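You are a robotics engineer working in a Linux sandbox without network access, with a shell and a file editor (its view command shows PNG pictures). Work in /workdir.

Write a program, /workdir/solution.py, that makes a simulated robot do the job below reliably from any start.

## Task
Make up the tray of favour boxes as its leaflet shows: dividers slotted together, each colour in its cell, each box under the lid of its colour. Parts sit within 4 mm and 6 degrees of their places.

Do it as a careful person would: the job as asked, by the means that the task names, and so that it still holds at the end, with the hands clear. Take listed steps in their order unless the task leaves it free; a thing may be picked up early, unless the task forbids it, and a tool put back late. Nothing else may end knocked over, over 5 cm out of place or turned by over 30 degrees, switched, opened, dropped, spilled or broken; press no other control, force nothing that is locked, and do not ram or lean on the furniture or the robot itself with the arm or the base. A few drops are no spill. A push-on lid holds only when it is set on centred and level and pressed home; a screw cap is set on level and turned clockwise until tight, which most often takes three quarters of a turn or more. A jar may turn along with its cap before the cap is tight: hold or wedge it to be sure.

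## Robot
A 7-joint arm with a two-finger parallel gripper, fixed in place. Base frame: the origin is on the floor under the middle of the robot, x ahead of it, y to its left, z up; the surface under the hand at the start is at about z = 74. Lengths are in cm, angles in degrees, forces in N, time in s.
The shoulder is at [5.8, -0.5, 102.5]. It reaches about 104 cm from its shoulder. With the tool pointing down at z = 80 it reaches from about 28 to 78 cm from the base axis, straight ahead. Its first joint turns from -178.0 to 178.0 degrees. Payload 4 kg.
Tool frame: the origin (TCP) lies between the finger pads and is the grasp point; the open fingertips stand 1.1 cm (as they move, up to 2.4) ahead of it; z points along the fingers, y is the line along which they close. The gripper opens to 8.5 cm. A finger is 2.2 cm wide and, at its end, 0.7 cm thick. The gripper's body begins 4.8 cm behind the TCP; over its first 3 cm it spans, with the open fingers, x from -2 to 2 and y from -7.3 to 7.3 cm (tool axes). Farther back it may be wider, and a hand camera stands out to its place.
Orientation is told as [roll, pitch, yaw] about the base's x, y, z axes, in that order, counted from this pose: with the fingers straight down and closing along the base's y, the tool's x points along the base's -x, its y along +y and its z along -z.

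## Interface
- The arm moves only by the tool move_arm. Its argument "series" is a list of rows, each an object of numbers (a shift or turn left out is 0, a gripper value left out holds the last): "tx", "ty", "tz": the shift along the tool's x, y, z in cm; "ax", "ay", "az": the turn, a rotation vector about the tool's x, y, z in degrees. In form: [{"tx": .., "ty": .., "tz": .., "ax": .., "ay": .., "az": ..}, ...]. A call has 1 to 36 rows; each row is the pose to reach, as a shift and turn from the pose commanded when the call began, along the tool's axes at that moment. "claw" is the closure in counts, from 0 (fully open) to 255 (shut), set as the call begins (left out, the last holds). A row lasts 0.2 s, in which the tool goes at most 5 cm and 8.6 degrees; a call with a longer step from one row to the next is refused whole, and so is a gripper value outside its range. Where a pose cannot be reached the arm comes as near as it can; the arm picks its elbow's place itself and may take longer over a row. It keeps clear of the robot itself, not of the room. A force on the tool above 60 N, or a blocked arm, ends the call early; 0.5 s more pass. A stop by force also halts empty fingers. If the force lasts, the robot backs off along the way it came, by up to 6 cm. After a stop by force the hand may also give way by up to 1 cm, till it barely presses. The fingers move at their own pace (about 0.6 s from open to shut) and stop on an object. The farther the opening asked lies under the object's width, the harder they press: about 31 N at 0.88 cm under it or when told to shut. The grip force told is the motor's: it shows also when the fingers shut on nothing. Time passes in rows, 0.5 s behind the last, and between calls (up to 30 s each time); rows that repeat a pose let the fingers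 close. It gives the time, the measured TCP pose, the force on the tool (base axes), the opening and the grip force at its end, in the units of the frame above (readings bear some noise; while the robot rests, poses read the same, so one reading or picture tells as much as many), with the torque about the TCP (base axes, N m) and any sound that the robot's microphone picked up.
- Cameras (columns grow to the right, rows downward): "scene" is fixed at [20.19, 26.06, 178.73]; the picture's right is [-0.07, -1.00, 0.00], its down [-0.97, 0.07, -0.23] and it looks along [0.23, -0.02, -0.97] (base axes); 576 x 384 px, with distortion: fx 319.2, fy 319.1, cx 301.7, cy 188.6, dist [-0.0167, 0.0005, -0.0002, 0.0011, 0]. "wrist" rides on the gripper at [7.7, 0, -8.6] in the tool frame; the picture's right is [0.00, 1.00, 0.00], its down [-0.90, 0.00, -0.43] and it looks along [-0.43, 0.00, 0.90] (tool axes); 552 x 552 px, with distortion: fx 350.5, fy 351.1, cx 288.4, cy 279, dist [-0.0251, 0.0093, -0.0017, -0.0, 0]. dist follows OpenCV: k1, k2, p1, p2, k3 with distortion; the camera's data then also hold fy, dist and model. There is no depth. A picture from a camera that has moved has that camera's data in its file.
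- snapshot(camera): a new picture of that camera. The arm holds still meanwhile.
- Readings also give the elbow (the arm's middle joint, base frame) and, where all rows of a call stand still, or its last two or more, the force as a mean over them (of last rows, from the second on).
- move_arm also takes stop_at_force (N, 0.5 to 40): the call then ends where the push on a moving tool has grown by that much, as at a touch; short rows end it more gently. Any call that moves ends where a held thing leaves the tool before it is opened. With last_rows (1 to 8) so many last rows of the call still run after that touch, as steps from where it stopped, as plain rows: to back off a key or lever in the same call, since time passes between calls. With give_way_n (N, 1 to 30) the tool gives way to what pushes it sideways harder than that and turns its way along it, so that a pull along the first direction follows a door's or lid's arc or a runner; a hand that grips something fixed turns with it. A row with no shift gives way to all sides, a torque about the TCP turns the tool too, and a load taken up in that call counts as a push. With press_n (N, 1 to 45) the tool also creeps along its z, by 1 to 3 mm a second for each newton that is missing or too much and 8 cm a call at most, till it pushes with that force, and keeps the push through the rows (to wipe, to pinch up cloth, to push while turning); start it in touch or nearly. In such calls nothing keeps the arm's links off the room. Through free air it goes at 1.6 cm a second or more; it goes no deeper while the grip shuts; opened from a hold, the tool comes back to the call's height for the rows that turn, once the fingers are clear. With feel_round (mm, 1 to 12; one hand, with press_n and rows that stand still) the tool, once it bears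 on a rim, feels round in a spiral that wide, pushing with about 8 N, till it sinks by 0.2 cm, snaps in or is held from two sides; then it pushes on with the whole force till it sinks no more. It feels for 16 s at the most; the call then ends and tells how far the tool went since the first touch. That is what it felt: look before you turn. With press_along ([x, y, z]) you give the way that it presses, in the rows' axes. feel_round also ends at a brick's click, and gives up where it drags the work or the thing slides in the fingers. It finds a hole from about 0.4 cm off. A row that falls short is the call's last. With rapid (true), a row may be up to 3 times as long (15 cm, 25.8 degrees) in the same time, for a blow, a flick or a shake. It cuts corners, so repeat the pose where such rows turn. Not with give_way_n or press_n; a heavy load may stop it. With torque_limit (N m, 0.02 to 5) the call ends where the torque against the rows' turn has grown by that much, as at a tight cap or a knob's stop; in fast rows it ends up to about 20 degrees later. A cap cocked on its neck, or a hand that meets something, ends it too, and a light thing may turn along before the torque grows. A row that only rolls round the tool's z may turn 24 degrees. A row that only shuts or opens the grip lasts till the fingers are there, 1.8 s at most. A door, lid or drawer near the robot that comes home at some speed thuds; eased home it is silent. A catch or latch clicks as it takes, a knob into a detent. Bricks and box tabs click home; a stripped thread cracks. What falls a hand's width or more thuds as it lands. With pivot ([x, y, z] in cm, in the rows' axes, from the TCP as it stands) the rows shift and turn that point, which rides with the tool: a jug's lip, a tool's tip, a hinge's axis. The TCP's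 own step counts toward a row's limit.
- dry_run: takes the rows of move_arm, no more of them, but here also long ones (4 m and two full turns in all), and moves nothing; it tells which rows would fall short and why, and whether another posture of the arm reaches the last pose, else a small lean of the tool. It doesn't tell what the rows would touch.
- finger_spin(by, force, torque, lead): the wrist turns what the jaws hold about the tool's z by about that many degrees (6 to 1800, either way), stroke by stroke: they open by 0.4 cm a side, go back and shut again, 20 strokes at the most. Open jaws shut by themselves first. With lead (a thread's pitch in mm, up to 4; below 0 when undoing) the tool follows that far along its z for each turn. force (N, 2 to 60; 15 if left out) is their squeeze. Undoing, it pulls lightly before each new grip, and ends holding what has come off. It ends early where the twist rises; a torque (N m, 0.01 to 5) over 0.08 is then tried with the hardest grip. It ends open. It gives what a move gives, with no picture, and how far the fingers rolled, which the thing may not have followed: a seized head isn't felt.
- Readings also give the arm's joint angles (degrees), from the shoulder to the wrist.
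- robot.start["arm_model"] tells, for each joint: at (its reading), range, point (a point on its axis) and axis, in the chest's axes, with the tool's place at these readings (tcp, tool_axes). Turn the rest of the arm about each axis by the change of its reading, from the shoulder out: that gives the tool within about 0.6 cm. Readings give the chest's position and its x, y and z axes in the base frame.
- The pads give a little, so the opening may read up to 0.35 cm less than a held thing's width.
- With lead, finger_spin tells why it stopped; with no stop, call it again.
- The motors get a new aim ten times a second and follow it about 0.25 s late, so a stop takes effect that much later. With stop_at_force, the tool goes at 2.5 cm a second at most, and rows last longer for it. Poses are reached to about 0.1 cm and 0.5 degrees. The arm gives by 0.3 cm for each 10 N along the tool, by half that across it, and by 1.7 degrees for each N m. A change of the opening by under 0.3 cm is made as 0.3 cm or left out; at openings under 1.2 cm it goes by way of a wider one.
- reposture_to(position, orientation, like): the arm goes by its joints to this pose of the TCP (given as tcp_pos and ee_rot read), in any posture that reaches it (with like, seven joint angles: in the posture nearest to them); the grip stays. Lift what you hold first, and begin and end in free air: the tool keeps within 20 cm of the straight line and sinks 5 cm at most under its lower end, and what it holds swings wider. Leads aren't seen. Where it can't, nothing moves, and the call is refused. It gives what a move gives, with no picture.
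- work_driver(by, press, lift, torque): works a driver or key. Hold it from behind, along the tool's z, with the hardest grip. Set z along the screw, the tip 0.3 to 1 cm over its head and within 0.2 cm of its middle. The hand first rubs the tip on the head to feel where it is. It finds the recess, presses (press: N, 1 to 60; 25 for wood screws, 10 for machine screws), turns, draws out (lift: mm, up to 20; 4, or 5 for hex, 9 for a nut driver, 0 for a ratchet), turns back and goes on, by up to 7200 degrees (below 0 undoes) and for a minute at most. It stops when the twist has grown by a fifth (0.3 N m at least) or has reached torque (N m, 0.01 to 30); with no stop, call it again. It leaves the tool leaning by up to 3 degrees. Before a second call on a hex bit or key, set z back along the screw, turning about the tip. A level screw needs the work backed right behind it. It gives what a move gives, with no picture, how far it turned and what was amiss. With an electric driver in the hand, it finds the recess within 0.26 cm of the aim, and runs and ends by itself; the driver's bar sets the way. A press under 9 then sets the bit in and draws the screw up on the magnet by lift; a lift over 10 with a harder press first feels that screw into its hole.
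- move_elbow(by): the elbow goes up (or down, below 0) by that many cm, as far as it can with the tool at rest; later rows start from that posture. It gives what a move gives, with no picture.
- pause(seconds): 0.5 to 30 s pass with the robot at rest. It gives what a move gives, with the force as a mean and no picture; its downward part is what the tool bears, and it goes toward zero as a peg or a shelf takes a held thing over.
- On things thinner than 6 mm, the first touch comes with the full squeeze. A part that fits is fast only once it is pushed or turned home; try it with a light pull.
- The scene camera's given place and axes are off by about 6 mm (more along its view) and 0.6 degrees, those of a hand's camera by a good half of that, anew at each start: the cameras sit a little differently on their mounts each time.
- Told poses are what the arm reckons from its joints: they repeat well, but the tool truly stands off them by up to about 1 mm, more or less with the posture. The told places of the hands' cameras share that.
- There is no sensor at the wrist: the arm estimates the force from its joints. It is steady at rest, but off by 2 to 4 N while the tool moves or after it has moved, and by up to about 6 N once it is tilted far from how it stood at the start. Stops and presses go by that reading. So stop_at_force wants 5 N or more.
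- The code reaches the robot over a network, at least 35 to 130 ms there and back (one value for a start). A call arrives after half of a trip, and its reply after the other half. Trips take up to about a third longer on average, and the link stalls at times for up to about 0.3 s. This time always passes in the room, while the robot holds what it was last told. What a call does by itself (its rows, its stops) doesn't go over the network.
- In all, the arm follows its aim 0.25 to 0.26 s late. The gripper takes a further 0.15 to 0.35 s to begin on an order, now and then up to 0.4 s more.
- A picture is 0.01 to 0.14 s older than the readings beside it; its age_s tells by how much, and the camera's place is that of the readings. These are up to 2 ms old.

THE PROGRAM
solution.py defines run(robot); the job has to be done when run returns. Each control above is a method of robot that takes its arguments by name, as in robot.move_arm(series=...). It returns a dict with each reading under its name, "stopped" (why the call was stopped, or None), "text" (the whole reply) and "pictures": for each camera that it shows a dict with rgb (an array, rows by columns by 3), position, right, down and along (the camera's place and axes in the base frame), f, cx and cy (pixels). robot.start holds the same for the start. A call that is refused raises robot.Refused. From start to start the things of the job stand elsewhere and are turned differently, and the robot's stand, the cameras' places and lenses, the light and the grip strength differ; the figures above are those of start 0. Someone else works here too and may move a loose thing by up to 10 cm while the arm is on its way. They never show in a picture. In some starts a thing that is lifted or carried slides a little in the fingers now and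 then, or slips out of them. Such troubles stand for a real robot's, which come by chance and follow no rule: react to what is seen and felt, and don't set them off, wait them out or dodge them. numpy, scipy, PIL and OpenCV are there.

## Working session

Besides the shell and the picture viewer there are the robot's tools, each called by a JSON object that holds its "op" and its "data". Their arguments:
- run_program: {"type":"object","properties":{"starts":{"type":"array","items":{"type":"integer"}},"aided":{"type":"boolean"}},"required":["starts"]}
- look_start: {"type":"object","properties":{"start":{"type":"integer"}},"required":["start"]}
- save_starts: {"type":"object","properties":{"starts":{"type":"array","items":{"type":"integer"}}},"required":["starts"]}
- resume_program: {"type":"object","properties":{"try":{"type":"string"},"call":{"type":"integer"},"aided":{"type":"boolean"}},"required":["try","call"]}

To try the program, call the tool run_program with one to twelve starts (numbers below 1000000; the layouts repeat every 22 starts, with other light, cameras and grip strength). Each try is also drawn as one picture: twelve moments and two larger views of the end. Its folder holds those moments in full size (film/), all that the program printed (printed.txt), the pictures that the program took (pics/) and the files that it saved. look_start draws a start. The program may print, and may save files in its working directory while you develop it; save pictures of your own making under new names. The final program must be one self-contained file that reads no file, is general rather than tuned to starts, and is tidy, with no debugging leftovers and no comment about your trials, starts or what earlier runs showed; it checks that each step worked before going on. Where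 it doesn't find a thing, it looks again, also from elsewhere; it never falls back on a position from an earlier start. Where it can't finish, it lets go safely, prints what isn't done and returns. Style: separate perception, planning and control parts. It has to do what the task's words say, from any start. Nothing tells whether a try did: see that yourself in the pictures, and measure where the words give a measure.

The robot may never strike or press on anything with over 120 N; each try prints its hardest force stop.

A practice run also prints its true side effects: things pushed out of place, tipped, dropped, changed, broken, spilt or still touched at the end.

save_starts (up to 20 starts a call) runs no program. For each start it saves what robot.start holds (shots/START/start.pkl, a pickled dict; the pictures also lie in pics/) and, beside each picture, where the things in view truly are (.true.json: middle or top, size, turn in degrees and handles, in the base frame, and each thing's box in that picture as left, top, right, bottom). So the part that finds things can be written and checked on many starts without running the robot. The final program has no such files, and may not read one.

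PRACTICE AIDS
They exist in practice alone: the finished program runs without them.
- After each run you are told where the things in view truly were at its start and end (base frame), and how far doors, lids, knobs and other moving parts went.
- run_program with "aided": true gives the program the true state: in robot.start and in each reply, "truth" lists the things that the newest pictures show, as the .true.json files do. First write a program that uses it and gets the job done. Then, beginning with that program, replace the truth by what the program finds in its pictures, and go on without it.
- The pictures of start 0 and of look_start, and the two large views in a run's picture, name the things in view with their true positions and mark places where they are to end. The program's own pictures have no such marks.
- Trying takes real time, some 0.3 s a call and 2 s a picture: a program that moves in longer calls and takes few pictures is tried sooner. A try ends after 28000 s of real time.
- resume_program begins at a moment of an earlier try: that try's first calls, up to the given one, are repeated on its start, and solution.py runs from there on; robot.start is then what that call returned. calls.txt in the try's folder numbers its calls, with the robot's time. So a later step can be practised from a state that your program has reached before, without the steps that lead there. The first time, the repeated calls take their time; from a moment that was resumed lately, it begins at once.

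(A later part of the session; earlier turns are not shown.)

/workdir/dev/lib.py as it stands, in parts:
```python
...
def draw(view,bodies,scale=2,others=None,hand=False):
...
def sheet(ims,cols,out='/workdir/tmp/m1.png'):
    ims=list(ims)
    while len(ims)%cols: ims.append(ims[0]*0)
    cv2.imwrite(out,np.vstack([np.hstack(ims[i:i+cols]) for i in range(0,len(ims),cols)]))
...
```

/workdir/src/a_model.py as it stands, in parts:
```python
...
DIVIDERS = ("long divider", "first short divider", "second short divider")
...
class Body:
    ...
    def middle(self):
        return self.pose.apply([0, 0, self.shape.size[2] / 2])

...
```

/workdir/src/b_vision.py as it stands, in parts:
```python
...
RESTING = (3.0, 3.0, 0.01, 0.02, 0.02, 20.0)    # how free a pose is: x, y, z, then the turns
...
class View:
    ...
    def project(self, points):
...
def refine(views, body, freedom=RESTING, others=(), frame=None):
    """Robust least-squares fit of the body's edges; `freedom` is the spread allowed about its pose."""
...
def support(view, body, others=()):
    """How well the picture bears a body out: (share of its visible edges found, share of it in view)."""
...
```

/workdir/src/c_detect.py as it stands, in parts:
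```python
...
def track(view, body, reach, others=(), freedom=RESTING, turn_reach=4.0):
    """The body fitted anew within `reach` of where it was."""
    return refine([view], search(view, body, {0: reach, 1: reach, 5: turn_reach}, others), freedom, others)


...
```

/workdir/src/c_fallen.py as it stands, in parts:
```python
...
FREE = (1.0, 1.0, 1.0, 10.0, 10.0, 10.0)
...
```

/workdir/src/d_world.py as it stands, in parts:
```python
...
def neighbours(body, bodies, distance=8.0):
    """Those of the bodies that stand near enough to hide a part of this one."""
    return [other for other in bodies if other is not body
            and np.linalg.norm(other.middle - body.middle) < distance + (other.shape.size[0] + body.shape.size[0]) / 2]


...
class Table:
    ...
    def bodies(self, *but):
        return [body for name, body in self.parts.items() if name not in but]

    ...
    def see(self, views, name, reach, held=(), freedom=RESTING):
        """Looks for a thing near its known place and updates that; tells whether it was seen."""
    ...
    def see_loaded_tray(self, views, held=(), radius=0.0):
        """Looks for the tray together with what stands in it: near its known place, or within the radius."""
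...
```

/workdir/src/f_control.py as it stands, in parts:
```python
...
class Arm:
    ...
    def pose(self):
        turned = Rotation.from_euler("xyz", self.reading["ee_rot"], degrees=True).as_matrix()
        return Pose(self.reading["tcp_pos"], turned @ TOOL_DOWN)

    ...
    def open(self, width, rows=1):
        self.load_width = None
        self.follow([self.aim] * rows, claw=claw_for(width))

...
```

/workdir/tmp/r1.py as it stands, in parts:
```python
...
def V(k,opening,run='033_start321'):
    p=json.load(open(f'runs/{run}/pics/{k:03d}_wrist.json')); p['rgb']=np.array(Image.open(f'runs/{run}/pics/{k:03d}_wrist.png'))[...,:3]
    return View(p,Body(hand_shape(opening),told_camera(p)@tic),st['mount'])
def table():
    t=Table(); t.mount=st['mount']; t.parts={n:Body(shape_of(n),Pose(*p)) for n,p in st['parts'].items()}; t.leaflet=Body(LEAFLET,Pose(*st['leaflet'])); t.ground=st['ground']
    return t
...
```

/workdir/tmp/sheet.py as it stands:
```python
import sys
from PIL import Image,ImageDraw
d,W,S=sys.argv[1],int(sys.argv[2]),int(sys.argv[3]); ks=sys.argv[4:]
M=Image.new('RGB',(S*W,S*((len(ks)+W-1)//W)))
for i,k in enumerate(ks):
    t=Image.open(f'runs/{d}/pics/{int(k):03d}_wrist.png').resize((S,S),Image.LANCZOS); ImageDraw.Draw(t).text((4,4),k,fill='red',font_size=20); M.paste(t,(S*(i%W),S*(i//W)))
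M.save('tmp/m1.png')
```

View /workdir/tmp/m1.png

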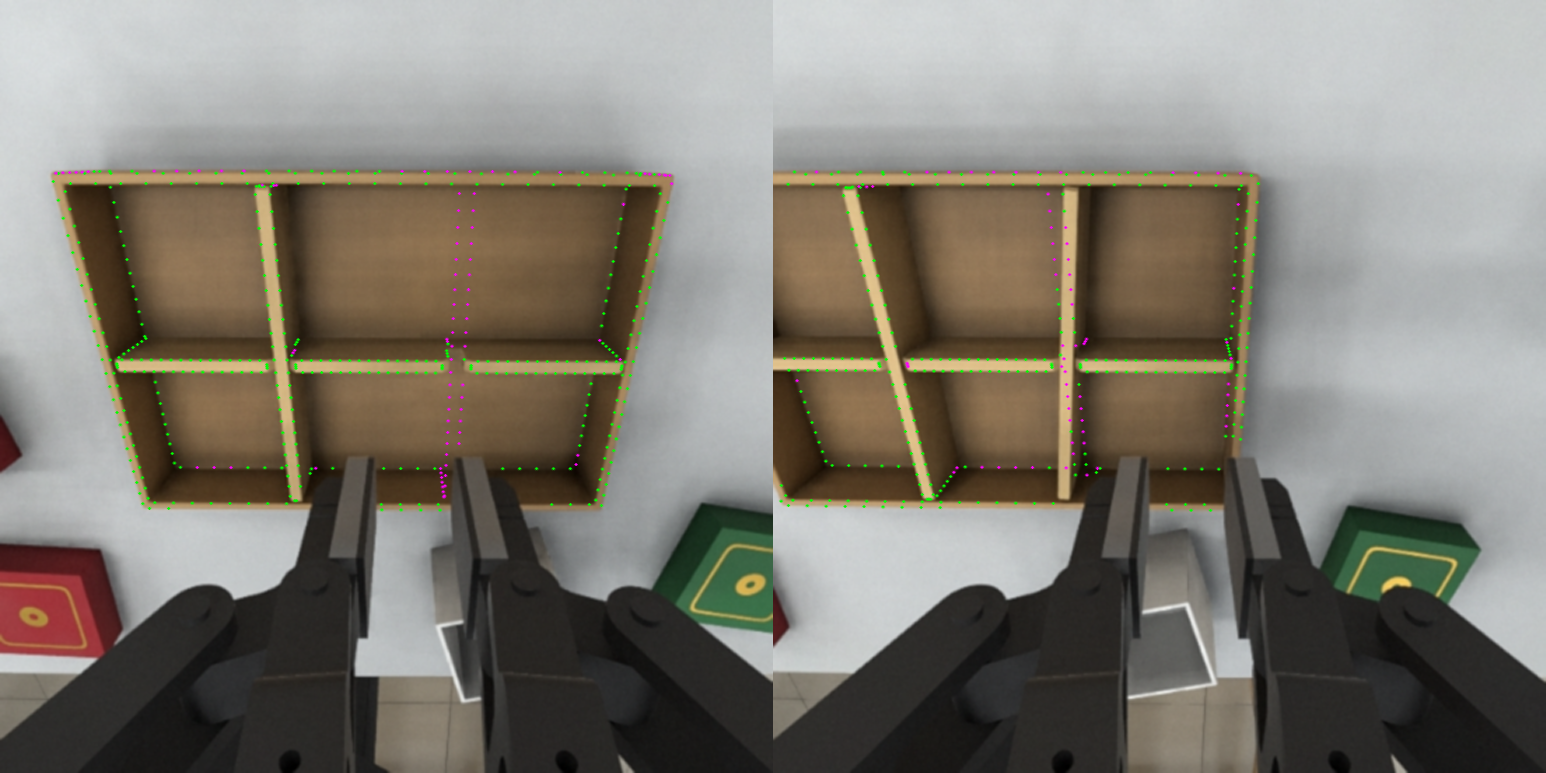

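```bash
cd /workdir && cat > tmp/r2.py <<'EOF'
exec(open('/workdir/tmp/r1.py').read().split("if __name__")[0])
t=table()
vs=[V(k,8.5) for k in (116,118,120,123)]+[V(111,2.0),V(127,1.7)]
t.see_loaded_tray(vs[:4],radius=20)
for n in ('tray',)+DIVIDERS[:2]: t.see(vs[:4],n,0.3)
n=DIVIDERS[2]; b=t.parts[n]; others=neighbours(b,t.bodies(n))
b2=track(vs[0],b,0.3,others,RESTING,10); print(b2.pose.t,b2.pose.yaw,[np.round(support(v,b2,others),2) for v in vs])
b3=refine(vs[:4],b2,FREE,others); b3=refine(vs[:4],b3,FREE,others); print(b3.pose.t,b3.middle,b3.pose.yaw,b3.pose.tilt,b3.pose.R[:,2],[np.round(support(v,b3,others),2) for v in vs])
ims=[]
for v in vs:
    im=draw(v,[b3],4,others); raw=draw(v,[],4); c=(v.project(b3.middle[None])[0]*4).astype(int)
    for x in (raw,):
        x=cv2.copyMakeBorder(x,300,300,300,300,0); ims.append(x[c[1]+30:c[1]+570,c[0]+30:c[0]+570])
sheet(ims,3)
EOF
python tmp/r2.py | tail -2; grep -n "SLOT\|ENTRIES\|CELL_PITCH\|DIVIDER_\|RESTING =" src/a_model.py src/b_vision.py src/e_plan.py | head -30; sed -n '/^def search/,/^def support/p' src/b_vision.py
```

```text
[46.547 27.764 74.25 ] 38.723472392342764 [array([0.94, 0.94]), array([0.97, 0.96]), array([0.98, 0.94]), array([0.99, 0.94]), array([0.88, 0.96]), array([0.42, 0.94])]
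[46.617 27.84  74.254] [46.621 27.83  75.354] 38.69262736223349 0.5858730660826773 [ 0.004 -0.01   1.   ] [array([0.92, 0.96]), array([0.97, 0.96]), array([0.93, 0.98]), array([0.98, 0.96]), array([0.98, 0.96]), array([0.6 , 0.98])]
src/a_model.py:37:LONG_LENGTH, SHORT_LENGTH, DIVIDER_HEIGHT, DIVIDER_THICKNESS = 15.8, 10.37, 2.2, 0.4
src/a_model.py:38:CELL_PITCH, SLOT_WIDTH, SLOT_MOUTH = 5.46, 0.5, 0.9
src/a_model.py:210:    half, y, top = length / 2, DIVIDER_THICKNESS / 2, DIVIDER_HEIGHT
src/a_model.py:212:    cuts = [-half] + [x + s * SLOT_WIDTH / 2 for x in slots for s in (-1, 1)] + [half]
src/a_model.py:215:    lips = [-half] + [x + s * SLOT_MOUTH / 2 for x in slots for s in (-1, 1)] + [half]
src/a_model.py:232:    tops = [k * RACK_PITCH + s * DIVIDER_THICKNESS / 2 for k in (-1, 0, 1) for s in (-1, 1)]
src/a_model.py:238:             ([((-5, y, RACK_FLOOR + DIVIDER_HEIGHT), (5, y, RACK_FLOOR + DIVIDER_HEIGHT)) for y in tops], 0.7)]
src/a_model.py:257:LONG = divider_shape(LONG_LENGTH, (-CELL_PITCH / 2, CELL_PITCH / 2), slots_up=True)
src/b_vision.py:8:RESTING = (3.0, 3.0, 0.01, 0.02, 0.02, 20.0)    # how free a pose is: x, y, z, then the turns
src/e_plan.py:251:    perch = (0, BOX_SIDE / 2 + OVERHANG - DIVIDER_HEIGHT / 2, BOX_HEIGHT)
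src/e_plan.py:274:        self.by_edges = width == DIVIDER_HEIGHT
src/e_plan.py:275:        swing = 2 * DIVIDER_HEIGHT * np.sin(np.radians(abs(askew)))
src/e_plan.py:299:    height, best_spot, half = DIVIDER_HEIGHT, GRIP_SPOTS[shape][0], shape.size[0] / 2
src/e_plan.py:304:                yield Grip(shape, side @ tool_pose((spot, 0, height - depth), 0), DIVIDER_THICKNESS, final, askew)
src/e_plan.py:306:                yield Grip(shape, side @ tool_pose((spot, 0, height / 2), 0, pitch, roll), DIVIDER_THICKNESS)
src/e_plan.py:407:ENTRIES = {LONG: (RIM, 0.4, -0.05, -0.25, 0.12), SHORT: (RIM, 0.4, -0.05, -0.25, 0.12),
src/e_plan.py:413:    steps = dict(zip(DIVIDERS, [Pose()] + [Pose.flat(s * CELL_PITCH / 2, 0, 0, 90) for s in (-1, 1)]))
src/e_plan.py:414:    cells = [Pose(((k % 3 - 1) * CELL_PITCH, (0.5 - k // 3) * CELL_PITCH, 0)) for k in range(6)]
src/e_plan.py:432:        slots = place.local(base.pose.apply([(s * CELL_PITCH / 2, 0, 0) for s in (-1, 1)]))
src/e_plan.py:451:        self.depth, dip, lift, clear, meet = ENTRIES[held.shape]
def search(view, body, ranges, others=(), frame=None):
    """The best match of the body's edges on a grid of displacements: ranges are {freedom: reach}."""
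    frame = frame or Pose(body.middle)
    trace = Trace(view, body, others, 1)
    if len(trace.index) < 8:
        return body
    jacobian = pose_jacobian(view, body, trace.index, trace.normals, frame)[:, list(ranges)]
    swing = np.abs(jacobian) * list(ranges.values())
    trace = Trace(view, body, others, min(swing.sum(1).max() + 1, 70))
    counts = np.clip(np.ceil(swing.max(0) / 0.9), 1, 11)
    grid = np.array(list(itertools.product(*[np.linspace(-r, r, 2 * int(n) + 1)
                                             for r, n in zip(ranges.values(), counts)])))
    coarseness = max((swing.max(0) / counts).max(), 1.0)
    strength = (trace.gradient / (trace.gradient + 6 + 4 * view.grain)).astype(np.float32)
    strength = cv2.dilate(strength, np.ones((1, 2 * int(coarseness - 0.5) + 1)))
    strength -= 0.5 * cv2.blur(strength, (int(12 * coarseness) + 1, 1))
    column = np.rint((grid @ jacobian.T - trace.steps[0]) * 2).astype(np.int32)
    column = np.clip(column, 0, len(trace.steps) - 1)
    merit = strength[np.arange(len(strength)), column] @ trace.weights
    merit -= 0.01 * trace.weights.sum() * ((grid / list(ranges.values())) ** 2).sum(1)
    step = np.zeros(6)
    step[list(ranges)] = grid[merit.argmax()]
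    body = displaced(body, step, frame)
    if coarseness > 1.3:
        return search(view, body, {k: 1.6 * r / n for (k, r), n in zip(ranges.items(), counts)}, others, frame)
    return body


def refine(views, body, freedom=RESTING, others=(), frame=None):
    """Robust least-squares fit of the body's edges; `freedom` is the spread allowed about its pose."""
    frame = frame or Pose(body.middle)
    prior = 1 / np.square(freedom)
    total = np.zeros(6)
    fitted = body
    for spread in (1.5, 1.0, 0.8):
        traces = [trace for trace in (Trace(view, fitted, others, 3) for view in views) if len(trace.index)]
        if not traces:
            break
        jacobian = np.vstack([pose_jacobian(t.view, fitted, t.index, t.normals, frame) for t in traces])
        offset, found = (np.concatenate(part) for part in zip(*[t.nearest_edges(spread) for t in traces]))
        weight = np.concatenate([t.weights for t in traces]) * found / EDGE_NOISE ** 2
        step = np.zeros(6)
        for _ in range(4):
            robust = weight / (1 + ((offset - jacobian @ step) / (0.55 * spread)) ** 2)
            step = np.linalg.solve(jacobian.T @ (jacobian * robust[:, None]) + np.diag(prior),
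                                   jacobian.T @ (robust * offset) - prior * total)
        total += step
        fitted = displaced(body, total, frame)
    return fitted


def support(view, body, others=()):
```

View /workdir/tmp/m1.png

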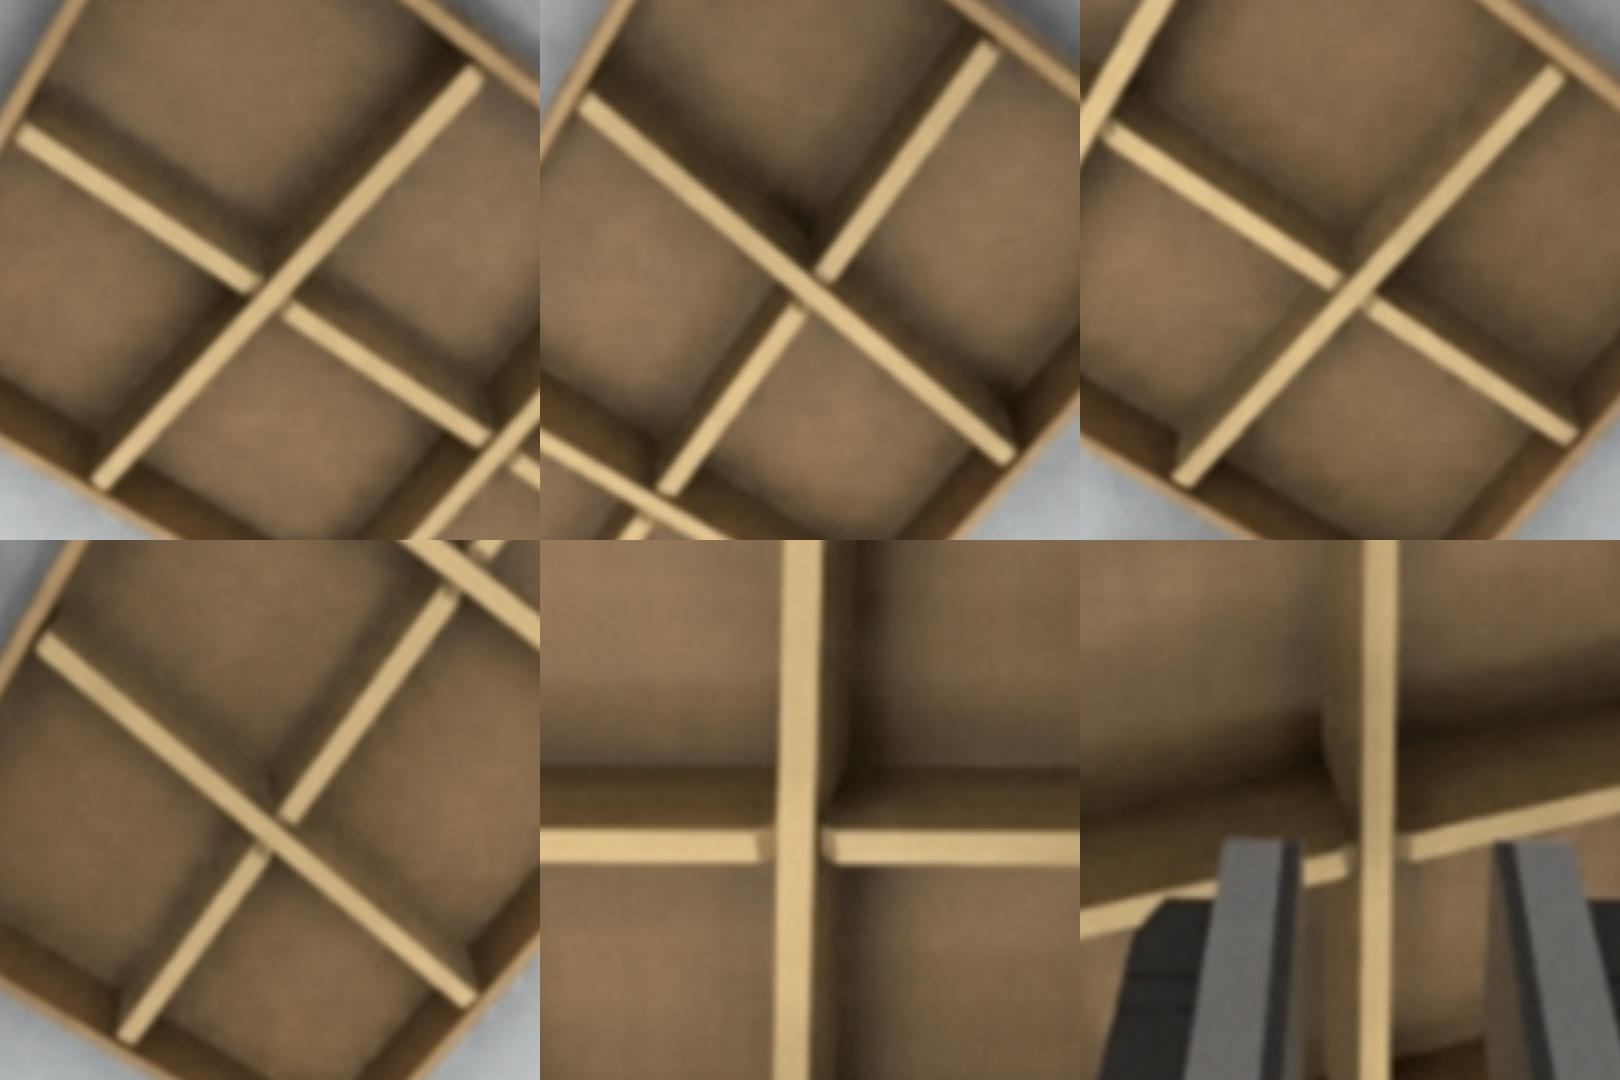

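```bash
cd /workdir && python tmp/sheet.py 033_start321 6 270 151 163 173 182 192 202 212 221 232 243 261 271 281 290 299 306 310 315 324 330 335 341 349 362 372 381 390 396 403 412; sed -n 235,406p src/e_plan.py; sed -n 462,490p src/e_plan.py; sed -n 30,45p src/a_model.py
```

```text
    """A part in the tool's frame, with its width between the jaws."""

    def __init__(self, shape, pose, width):
        super().__init__(shape, pose)
        self.width = width

    def tool_for(self, part_pose):
        return part_pose @ self.pose.inverse()


@functools.cache
def rests(shape):
    """(picks still needed, pose, base height) for each way in which a part can be put down."""
    if shape in (BOX, LID):
        turns = [(1, np.eye(3))] + [(2, turn(axis, a)) for axis in "xy" for a in (-90, 90)] + [(3, turn("x", 180))]
        return [(picks, lying(shape, R), 0.0) for picks, R in turns]
    perch = (0, BOX_SIDE / 2 + OVERHANG - DIVIDER_HEIGHT / 2, BOX_HEIGHT)
    flat = [lying(shape, R).shifted(perch) for R in (turn("x", -90), turn("z", 180) @ turn("x", 90))]
    return ([(1, Pose(), 0.0)] + [(2, pose, BOX_HEIGHT) for pose in flat]
            + [(3, lying(shape, turn("x", a)), 0.0) for a in (-145, 145)])


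def possible_rests(held, margin):
    """Those rests that a part can be brought to while it is held like this."""
    tools = [(rest, held.tool_for(rest[1])) for rest in rests(held.shape)]
    return [(*rest, lean(tool)) for rest, tool in tools
            if lean(tool) < LEAN_LIMIT - 10 * min(margin, 0) and lowest_point(tool, held.width) > margin]


class Grip:
    """A way to hold a part. `picks` counts the further picks before the part can go into the tray.

    A divider may be gripped askew: it then tips about its lower edge till it is square in the jaws.
    """

    def __init__(self, shape, tip, width, final=False, askew=0.0):
        tool = tip.backed(fingertip_reach(width))
        self.held = Held(shape, tool.inverse(), width)
        self.on_part = Pose(R=turn("x", askew)) @ tool
        self.by_edges = width == DIVIDER_HEIGHT
        swing = 2 * DIVIDER_HEIGHT * np.sin(np.radians(abs(askew)))
        self.opening = round(width + (0.8 if self.by_edges else max(1.3, 0.6 + swing)), 2)
        offsets = np.abs(tip.apply(PAD) - (0, 0, shape.size[2] / 2))
        self.contact = 0.04 * (offsets < shape.size / 2 + 1e-6).all(1).sum()
        options = [(picks, slant) for picks, _, _, slant in possible_rests(self.held, 0.12)]
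        self.picks, slant = (0, 0.0) if final else min(options, default=(None, 0.0))
        self.merit = 0.2 * min(self.contact * (7 if self.by_edges else 1), 3) - 1e-4 * slant ** 2 - 0.03 * abs(askew)


def carton_grips(shape):
    """Grips on a box or lid: across two walls at any slant, or across its height."""
    middle = (0, 0, shape.size[2] / 2)
    for side, pitch in itertools.product((0, 90, 180, 270), range(-180, 180, 5)):
        axes = tool_pose(middle, side, pitch)
        surface = (shape.size / 2 / np.maximum(np.abs(axes.R[:, 2]), 1e-6)).min()
        for offset, depth in itertools.product((0, -1.3, 1.3), (0.55, TOP_GRIP[shape], 1.25, 1.8, 2.4)):
            final = (pitch, offset, depth) == (0, 0, TOP_GRIP[shape])
            yield Grip(shape, axes @ Pose((offset, 0, depth - surface)), shape.size[1], final)
    for side, roll, short in itertools.product(range(0, 360, 15), (-90, 90), (0.8, 1.6)):
        yield Grip(shape, tool_pose(middle, side, 0, roll).backed(short), shape.size[2])


def divider_grips(shape):
    """Grips on a divider: by its faces from above or below, or by its long edges."""
    height, best_spot, half = DIVIDER_HEIGHT, GRIP_SPOTS[shape][0], shape.size[0] / 2
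    for side in (Pose(), Pose().turned("z", 180)):
        for spot in GRIP_SPOTS[shape]:
            for depth, askew in itertools.product((TOP_GRIP[shape], 1.0, 0.8), ASKEW):
                final = (spot, depth) == (best_spot, TOP_GRIP[shape]) and abs(askew) < 15
                yield Grip(shape, side @ tool_pose((spot, 0, height - depth), 0), DIVIDER_THICKNESS, final, askew)
            for pitch, roll in itertools.product((0, -15, 15, -30, 30, -45, 45), (0, 180)):
                yield Grip(shape, side @ tool_pose((spot, 0, height / 2), 0, pitch, roll), DIVIDER_THICKNESS)
        spots = GRIP_SPOTS[shape] + (-half, half, -half - 0.5, half + 0.5)
        for spot, roll, tilt, pitch in itertools.product(spots, (-90, 90), (0, -8, 8, -16, 16), (0, -20, 20)):
            axes = side @ tool_pose((spot, 0, height / 2), 0, 0, roll + tilt).turned("y", pitch)
            reach = 0.05 + 1.1 * (np.sin(np.radians(abs(tilt))) - np.sin(np.radians(abs(pitch))))
            yield Grip(shape, axes.backed(-reach), height)


@functools.cache
def grips(shape):
    """All the ways to hold a part that lead somewhere, in the part's frame."""
    found = carton_grips(shape) if shape in (BOX, LID) else divider_grips(shape)
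    return [grip for grip in found if grip.picks is not None and grip.contact > (0.1 if grip.by_edges else 1.1)]


def choose_grip(body, room, whim=lambda: 0.0, most_picks=3):
    """The grip that needs the fewest further picks, with room for the hand and little lean; or None."""
    room, own = room.about(body.middle, 40), body.cloud()
    ranked = []
    for grip in grips(body.shape):
        pose = body.pose @ grip.on_part
        if grip.picks <= most_picks and lean(pose) < LEAN_LIMIT and reachable(pose):
            prior = grip.merit - 10 * grip.picks - 1e-4 * lean(pose) ** 2 - 0.001 * abs(wrist_turn(pose))
            ranked.append((prior + whim(), grip, pose))
    best = (-np.inf, None)
    for prior, grip, pose in sorted(ranked, key=lambda entry: -entry[0]):
        if prior + 0.8 < best[0]:
            break
        leeway = room.leeway(pose, grip.opening, grip.held)
        if leeway > 0.05 and prior + leeway > best[0] and gap_to(pose, grip.opening, own, 0.1) == 0.1:
            best = (prior + leeway, grip)
    return best[1]


def choose_drag(body, room, whim):
    """(the shut hand's pose on top of a part that cannot be gripped, the shift that frees it); or None."""
    near, cloud = room.about(body.middle, 40), body.cloud()
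    central = cloud[np.linalg.norm((cloud - body.middle)[:, :2], axis=1) < 2.6]
    top = central[np.argmax(central[:, 2] - 0.1 * np.linalg.norm((central - body.middle)[:, :2], axis=1))]
    rated = []
    for heading, outward in itertools.product(range(0, 360, 30), (0, 20, 40)):
        R = turn("z", azimuth(top)) @ turn("y", -outward) @ turn("z", heading) @ TOOL_DOWN
        pose = Pose(top, R).backed(fingertip_reach(0.0))
        if comfortable(pose) and comfortable(room.aloft(pose, 0.0)):
            rated.append((near.clearance(pose.raised(0.2), 0.0) - 0.01 * outward, pose))
    if not rated:
        return None
    pose = max(rated, key=lambda pair: pair[0])[1]
    rated = []
    for heading, length in itertools.product(range(0, 360, 45), (1.0, 2.5)):
        shift = length * turn("z", body.pose.yaw + heading)[:, 0]
        moved = Body(body.shape, body.pose.shifted(shift))
        squeeze = min(moved.distance(near.cloud), near.clearance(pose.shifted(shift).raised(0.2), 0.0), 0.3)
        rated.append((5 * squeeze + bool(choose_grip(moved, room)) + 0.1 * length + whim(), shift))
    return pose, max(rated, key=lambda pair: pair[0])[1]


def free_sites(room, origin, count=8):
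    """Places between the known things, within upright reach, with much room round them."""
    tree = cKDTree(room.cloud[:, :2])
    spots = [around(a, r, TABLE_Z) for a in np.arange(-40, 100, 2.0) for r in np.arange(40, 67, 2.0)]
    spots = [spot for spot in spots if room.inset(spot) > 0]
    spots.sort(key=lambda spot: 0.03 * np.linalg.norm(spot - origin) - min(tree.query(spot[:2])[0], 8.0))
    chosen = []
    for spot in spots:
        if len(chosen) < count and all(np.linalg.norm(spot - other) > 3.5 for other in chosen):
            chosen.append(spot)
    return [Pose.flat(*spot, yaw) for spot in chosen for yaw in range(0, 360, 15)]


def choose_rest(held, room, origin, whim):
    """Where and how to put the held part down so that its next grip is a better one; or None."""
    stands = [body for body in room.bodies
              if body.shape is BOX and body.pose.tilt < 1 and abs(body.pose.t[2] - TABLE_Z) < 0.1]
    perches = [stand.pose.turned("z", yaw) for stand in stands for yaw in (0, 90, 180, 270)]
    sites = free_sites(room, origin)
    rated = []
    for picks, rest, base, _ in possible_rests(held, -0.3):
        for site in perches if base else sites:
            body = Body(held.shape, site @ rest)
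            tool, near = held.tool_for(body.pose), room.about(site.t, 40)
            space = 3.0 if base else min(body.distance(near.about(site.t, 12).cloud), 3.0)
            if space > 0.7 and comfortable(tool):
                leeway = near.leeway(tool.raised(0.5), held.width + 1.6, held)
                if leeway > 0.2:
                    rated.append((leeway + 0.4 * space - 10 * picks - 0.01 * np.linalg.norm(site.t - origin)
                                  - 0.002 * abs(wrist_turn(tool)) + whim(), picks, body))
    rated.sort(key=lambda entry: -entry[0])
    for _, picks, body in rated[:30]:
        if choose_grip(body, room, most_picks=picks - 1):
            return body
    return rated[0][2] if rated else None


# ======================================================================================
# Planning: the places in the tray, and the ways into them
# ======================================================================================

RIM = TRAY_HEIGHT - TRAY_WALL
# For each part: how deep it goes, how far its first corner dips, how high its middle is when that
# corner is in, and its shifts toward that corner, first to clear the wall and then to meet it.

    def seated(self, place):
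        return place.turned("z", self.spin)


def outlook(tool, shape, room):
    """Where the hand stops on its way to this pose, so that the camera sees past a box or lid.

    Near the table's edge the part is kept over the tray.
    """
    if shape not in (BOX, LID):
        return tool
    far, near = (tool @ Pose((-back, 0, 0)) for back in (6.6, 2.4))
    return far if room.inset(far.t) > 2 else near


def choose_entry(held, place, room, whim):
    """The way in on which the fingers get lowest and the part disturbs its neighbours least; or None."""
    shape, near = held.shape, room.about(place.t, 25)
    tray = next(body for body in room.bodies if body.shape is TRAY)
    rivals = [body.cloud() for body in room.bodies if body.shape is shape is LID]
    rivals = np.vstack([np.zeros((0, 3))] + rivals)
    corners = itertools.product((-1, 1), (-1, 1) if shape in (BOX, LID) else (0,))
    rated = []
    for corner, spin in itertools.product(corners, range(0, 360, symmetry(shape))):
        tool = held.tool_for(place.turned("z", spin))
        fall = next((h for h in np.arange(0, 1.5, 0.05)
                     if min(near.clearance(tool.raised(h), held.width + more) for more in (0, 0.6)) > 0.12), 1.5)
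        entry = Entry(held, spin, corner, fall)
DIVIDERS = ("long divider", "first short divider", "second short divider")
BOXES, LIDS = (tuple(f"{colour} {kind}" for colour in COLOURS) for kind in ("box", "lid"))

TRAY_LENGTH, TRAY_WIDTH, TRAY_HEIGHT, TRAY_WALL = 16.5, 11.05, 2.5, 0.25
BOX_SIDE, BOX_HEIGHT, CARD = 4.8, 4.0, 0.15
LID_SIDE, LID_HEIGHT = 5.2, 1.6
LID_SEAT = 2.65    # of a lid's lower edge, over its box's foot
LONG_LENGTH, SHORT_LENGTH, DIVIDER_HEIGHT, DIVIDER_THICKNESS = 15.8, 10.37, 2.2, 0.4
CELL_PITCH, SLOT_WIDTH, SLOT_MOUTH = 5.46, 0.5, 0.9
RACK_PITCH, RACK_FLOOR, RACK_TOP = 3.8, 1.0, 1.5
LEAFLET_WIDTH, LEAFLET_HEIGHT, LEAFLET_SLOPE, LEAFLET_FOOT = 41.3, 29.5, 60.0, 1.2


def turn(axis, degrees):
    return Rotation.from_euler(axis, degrees, degrees=True).as_matrix()
```

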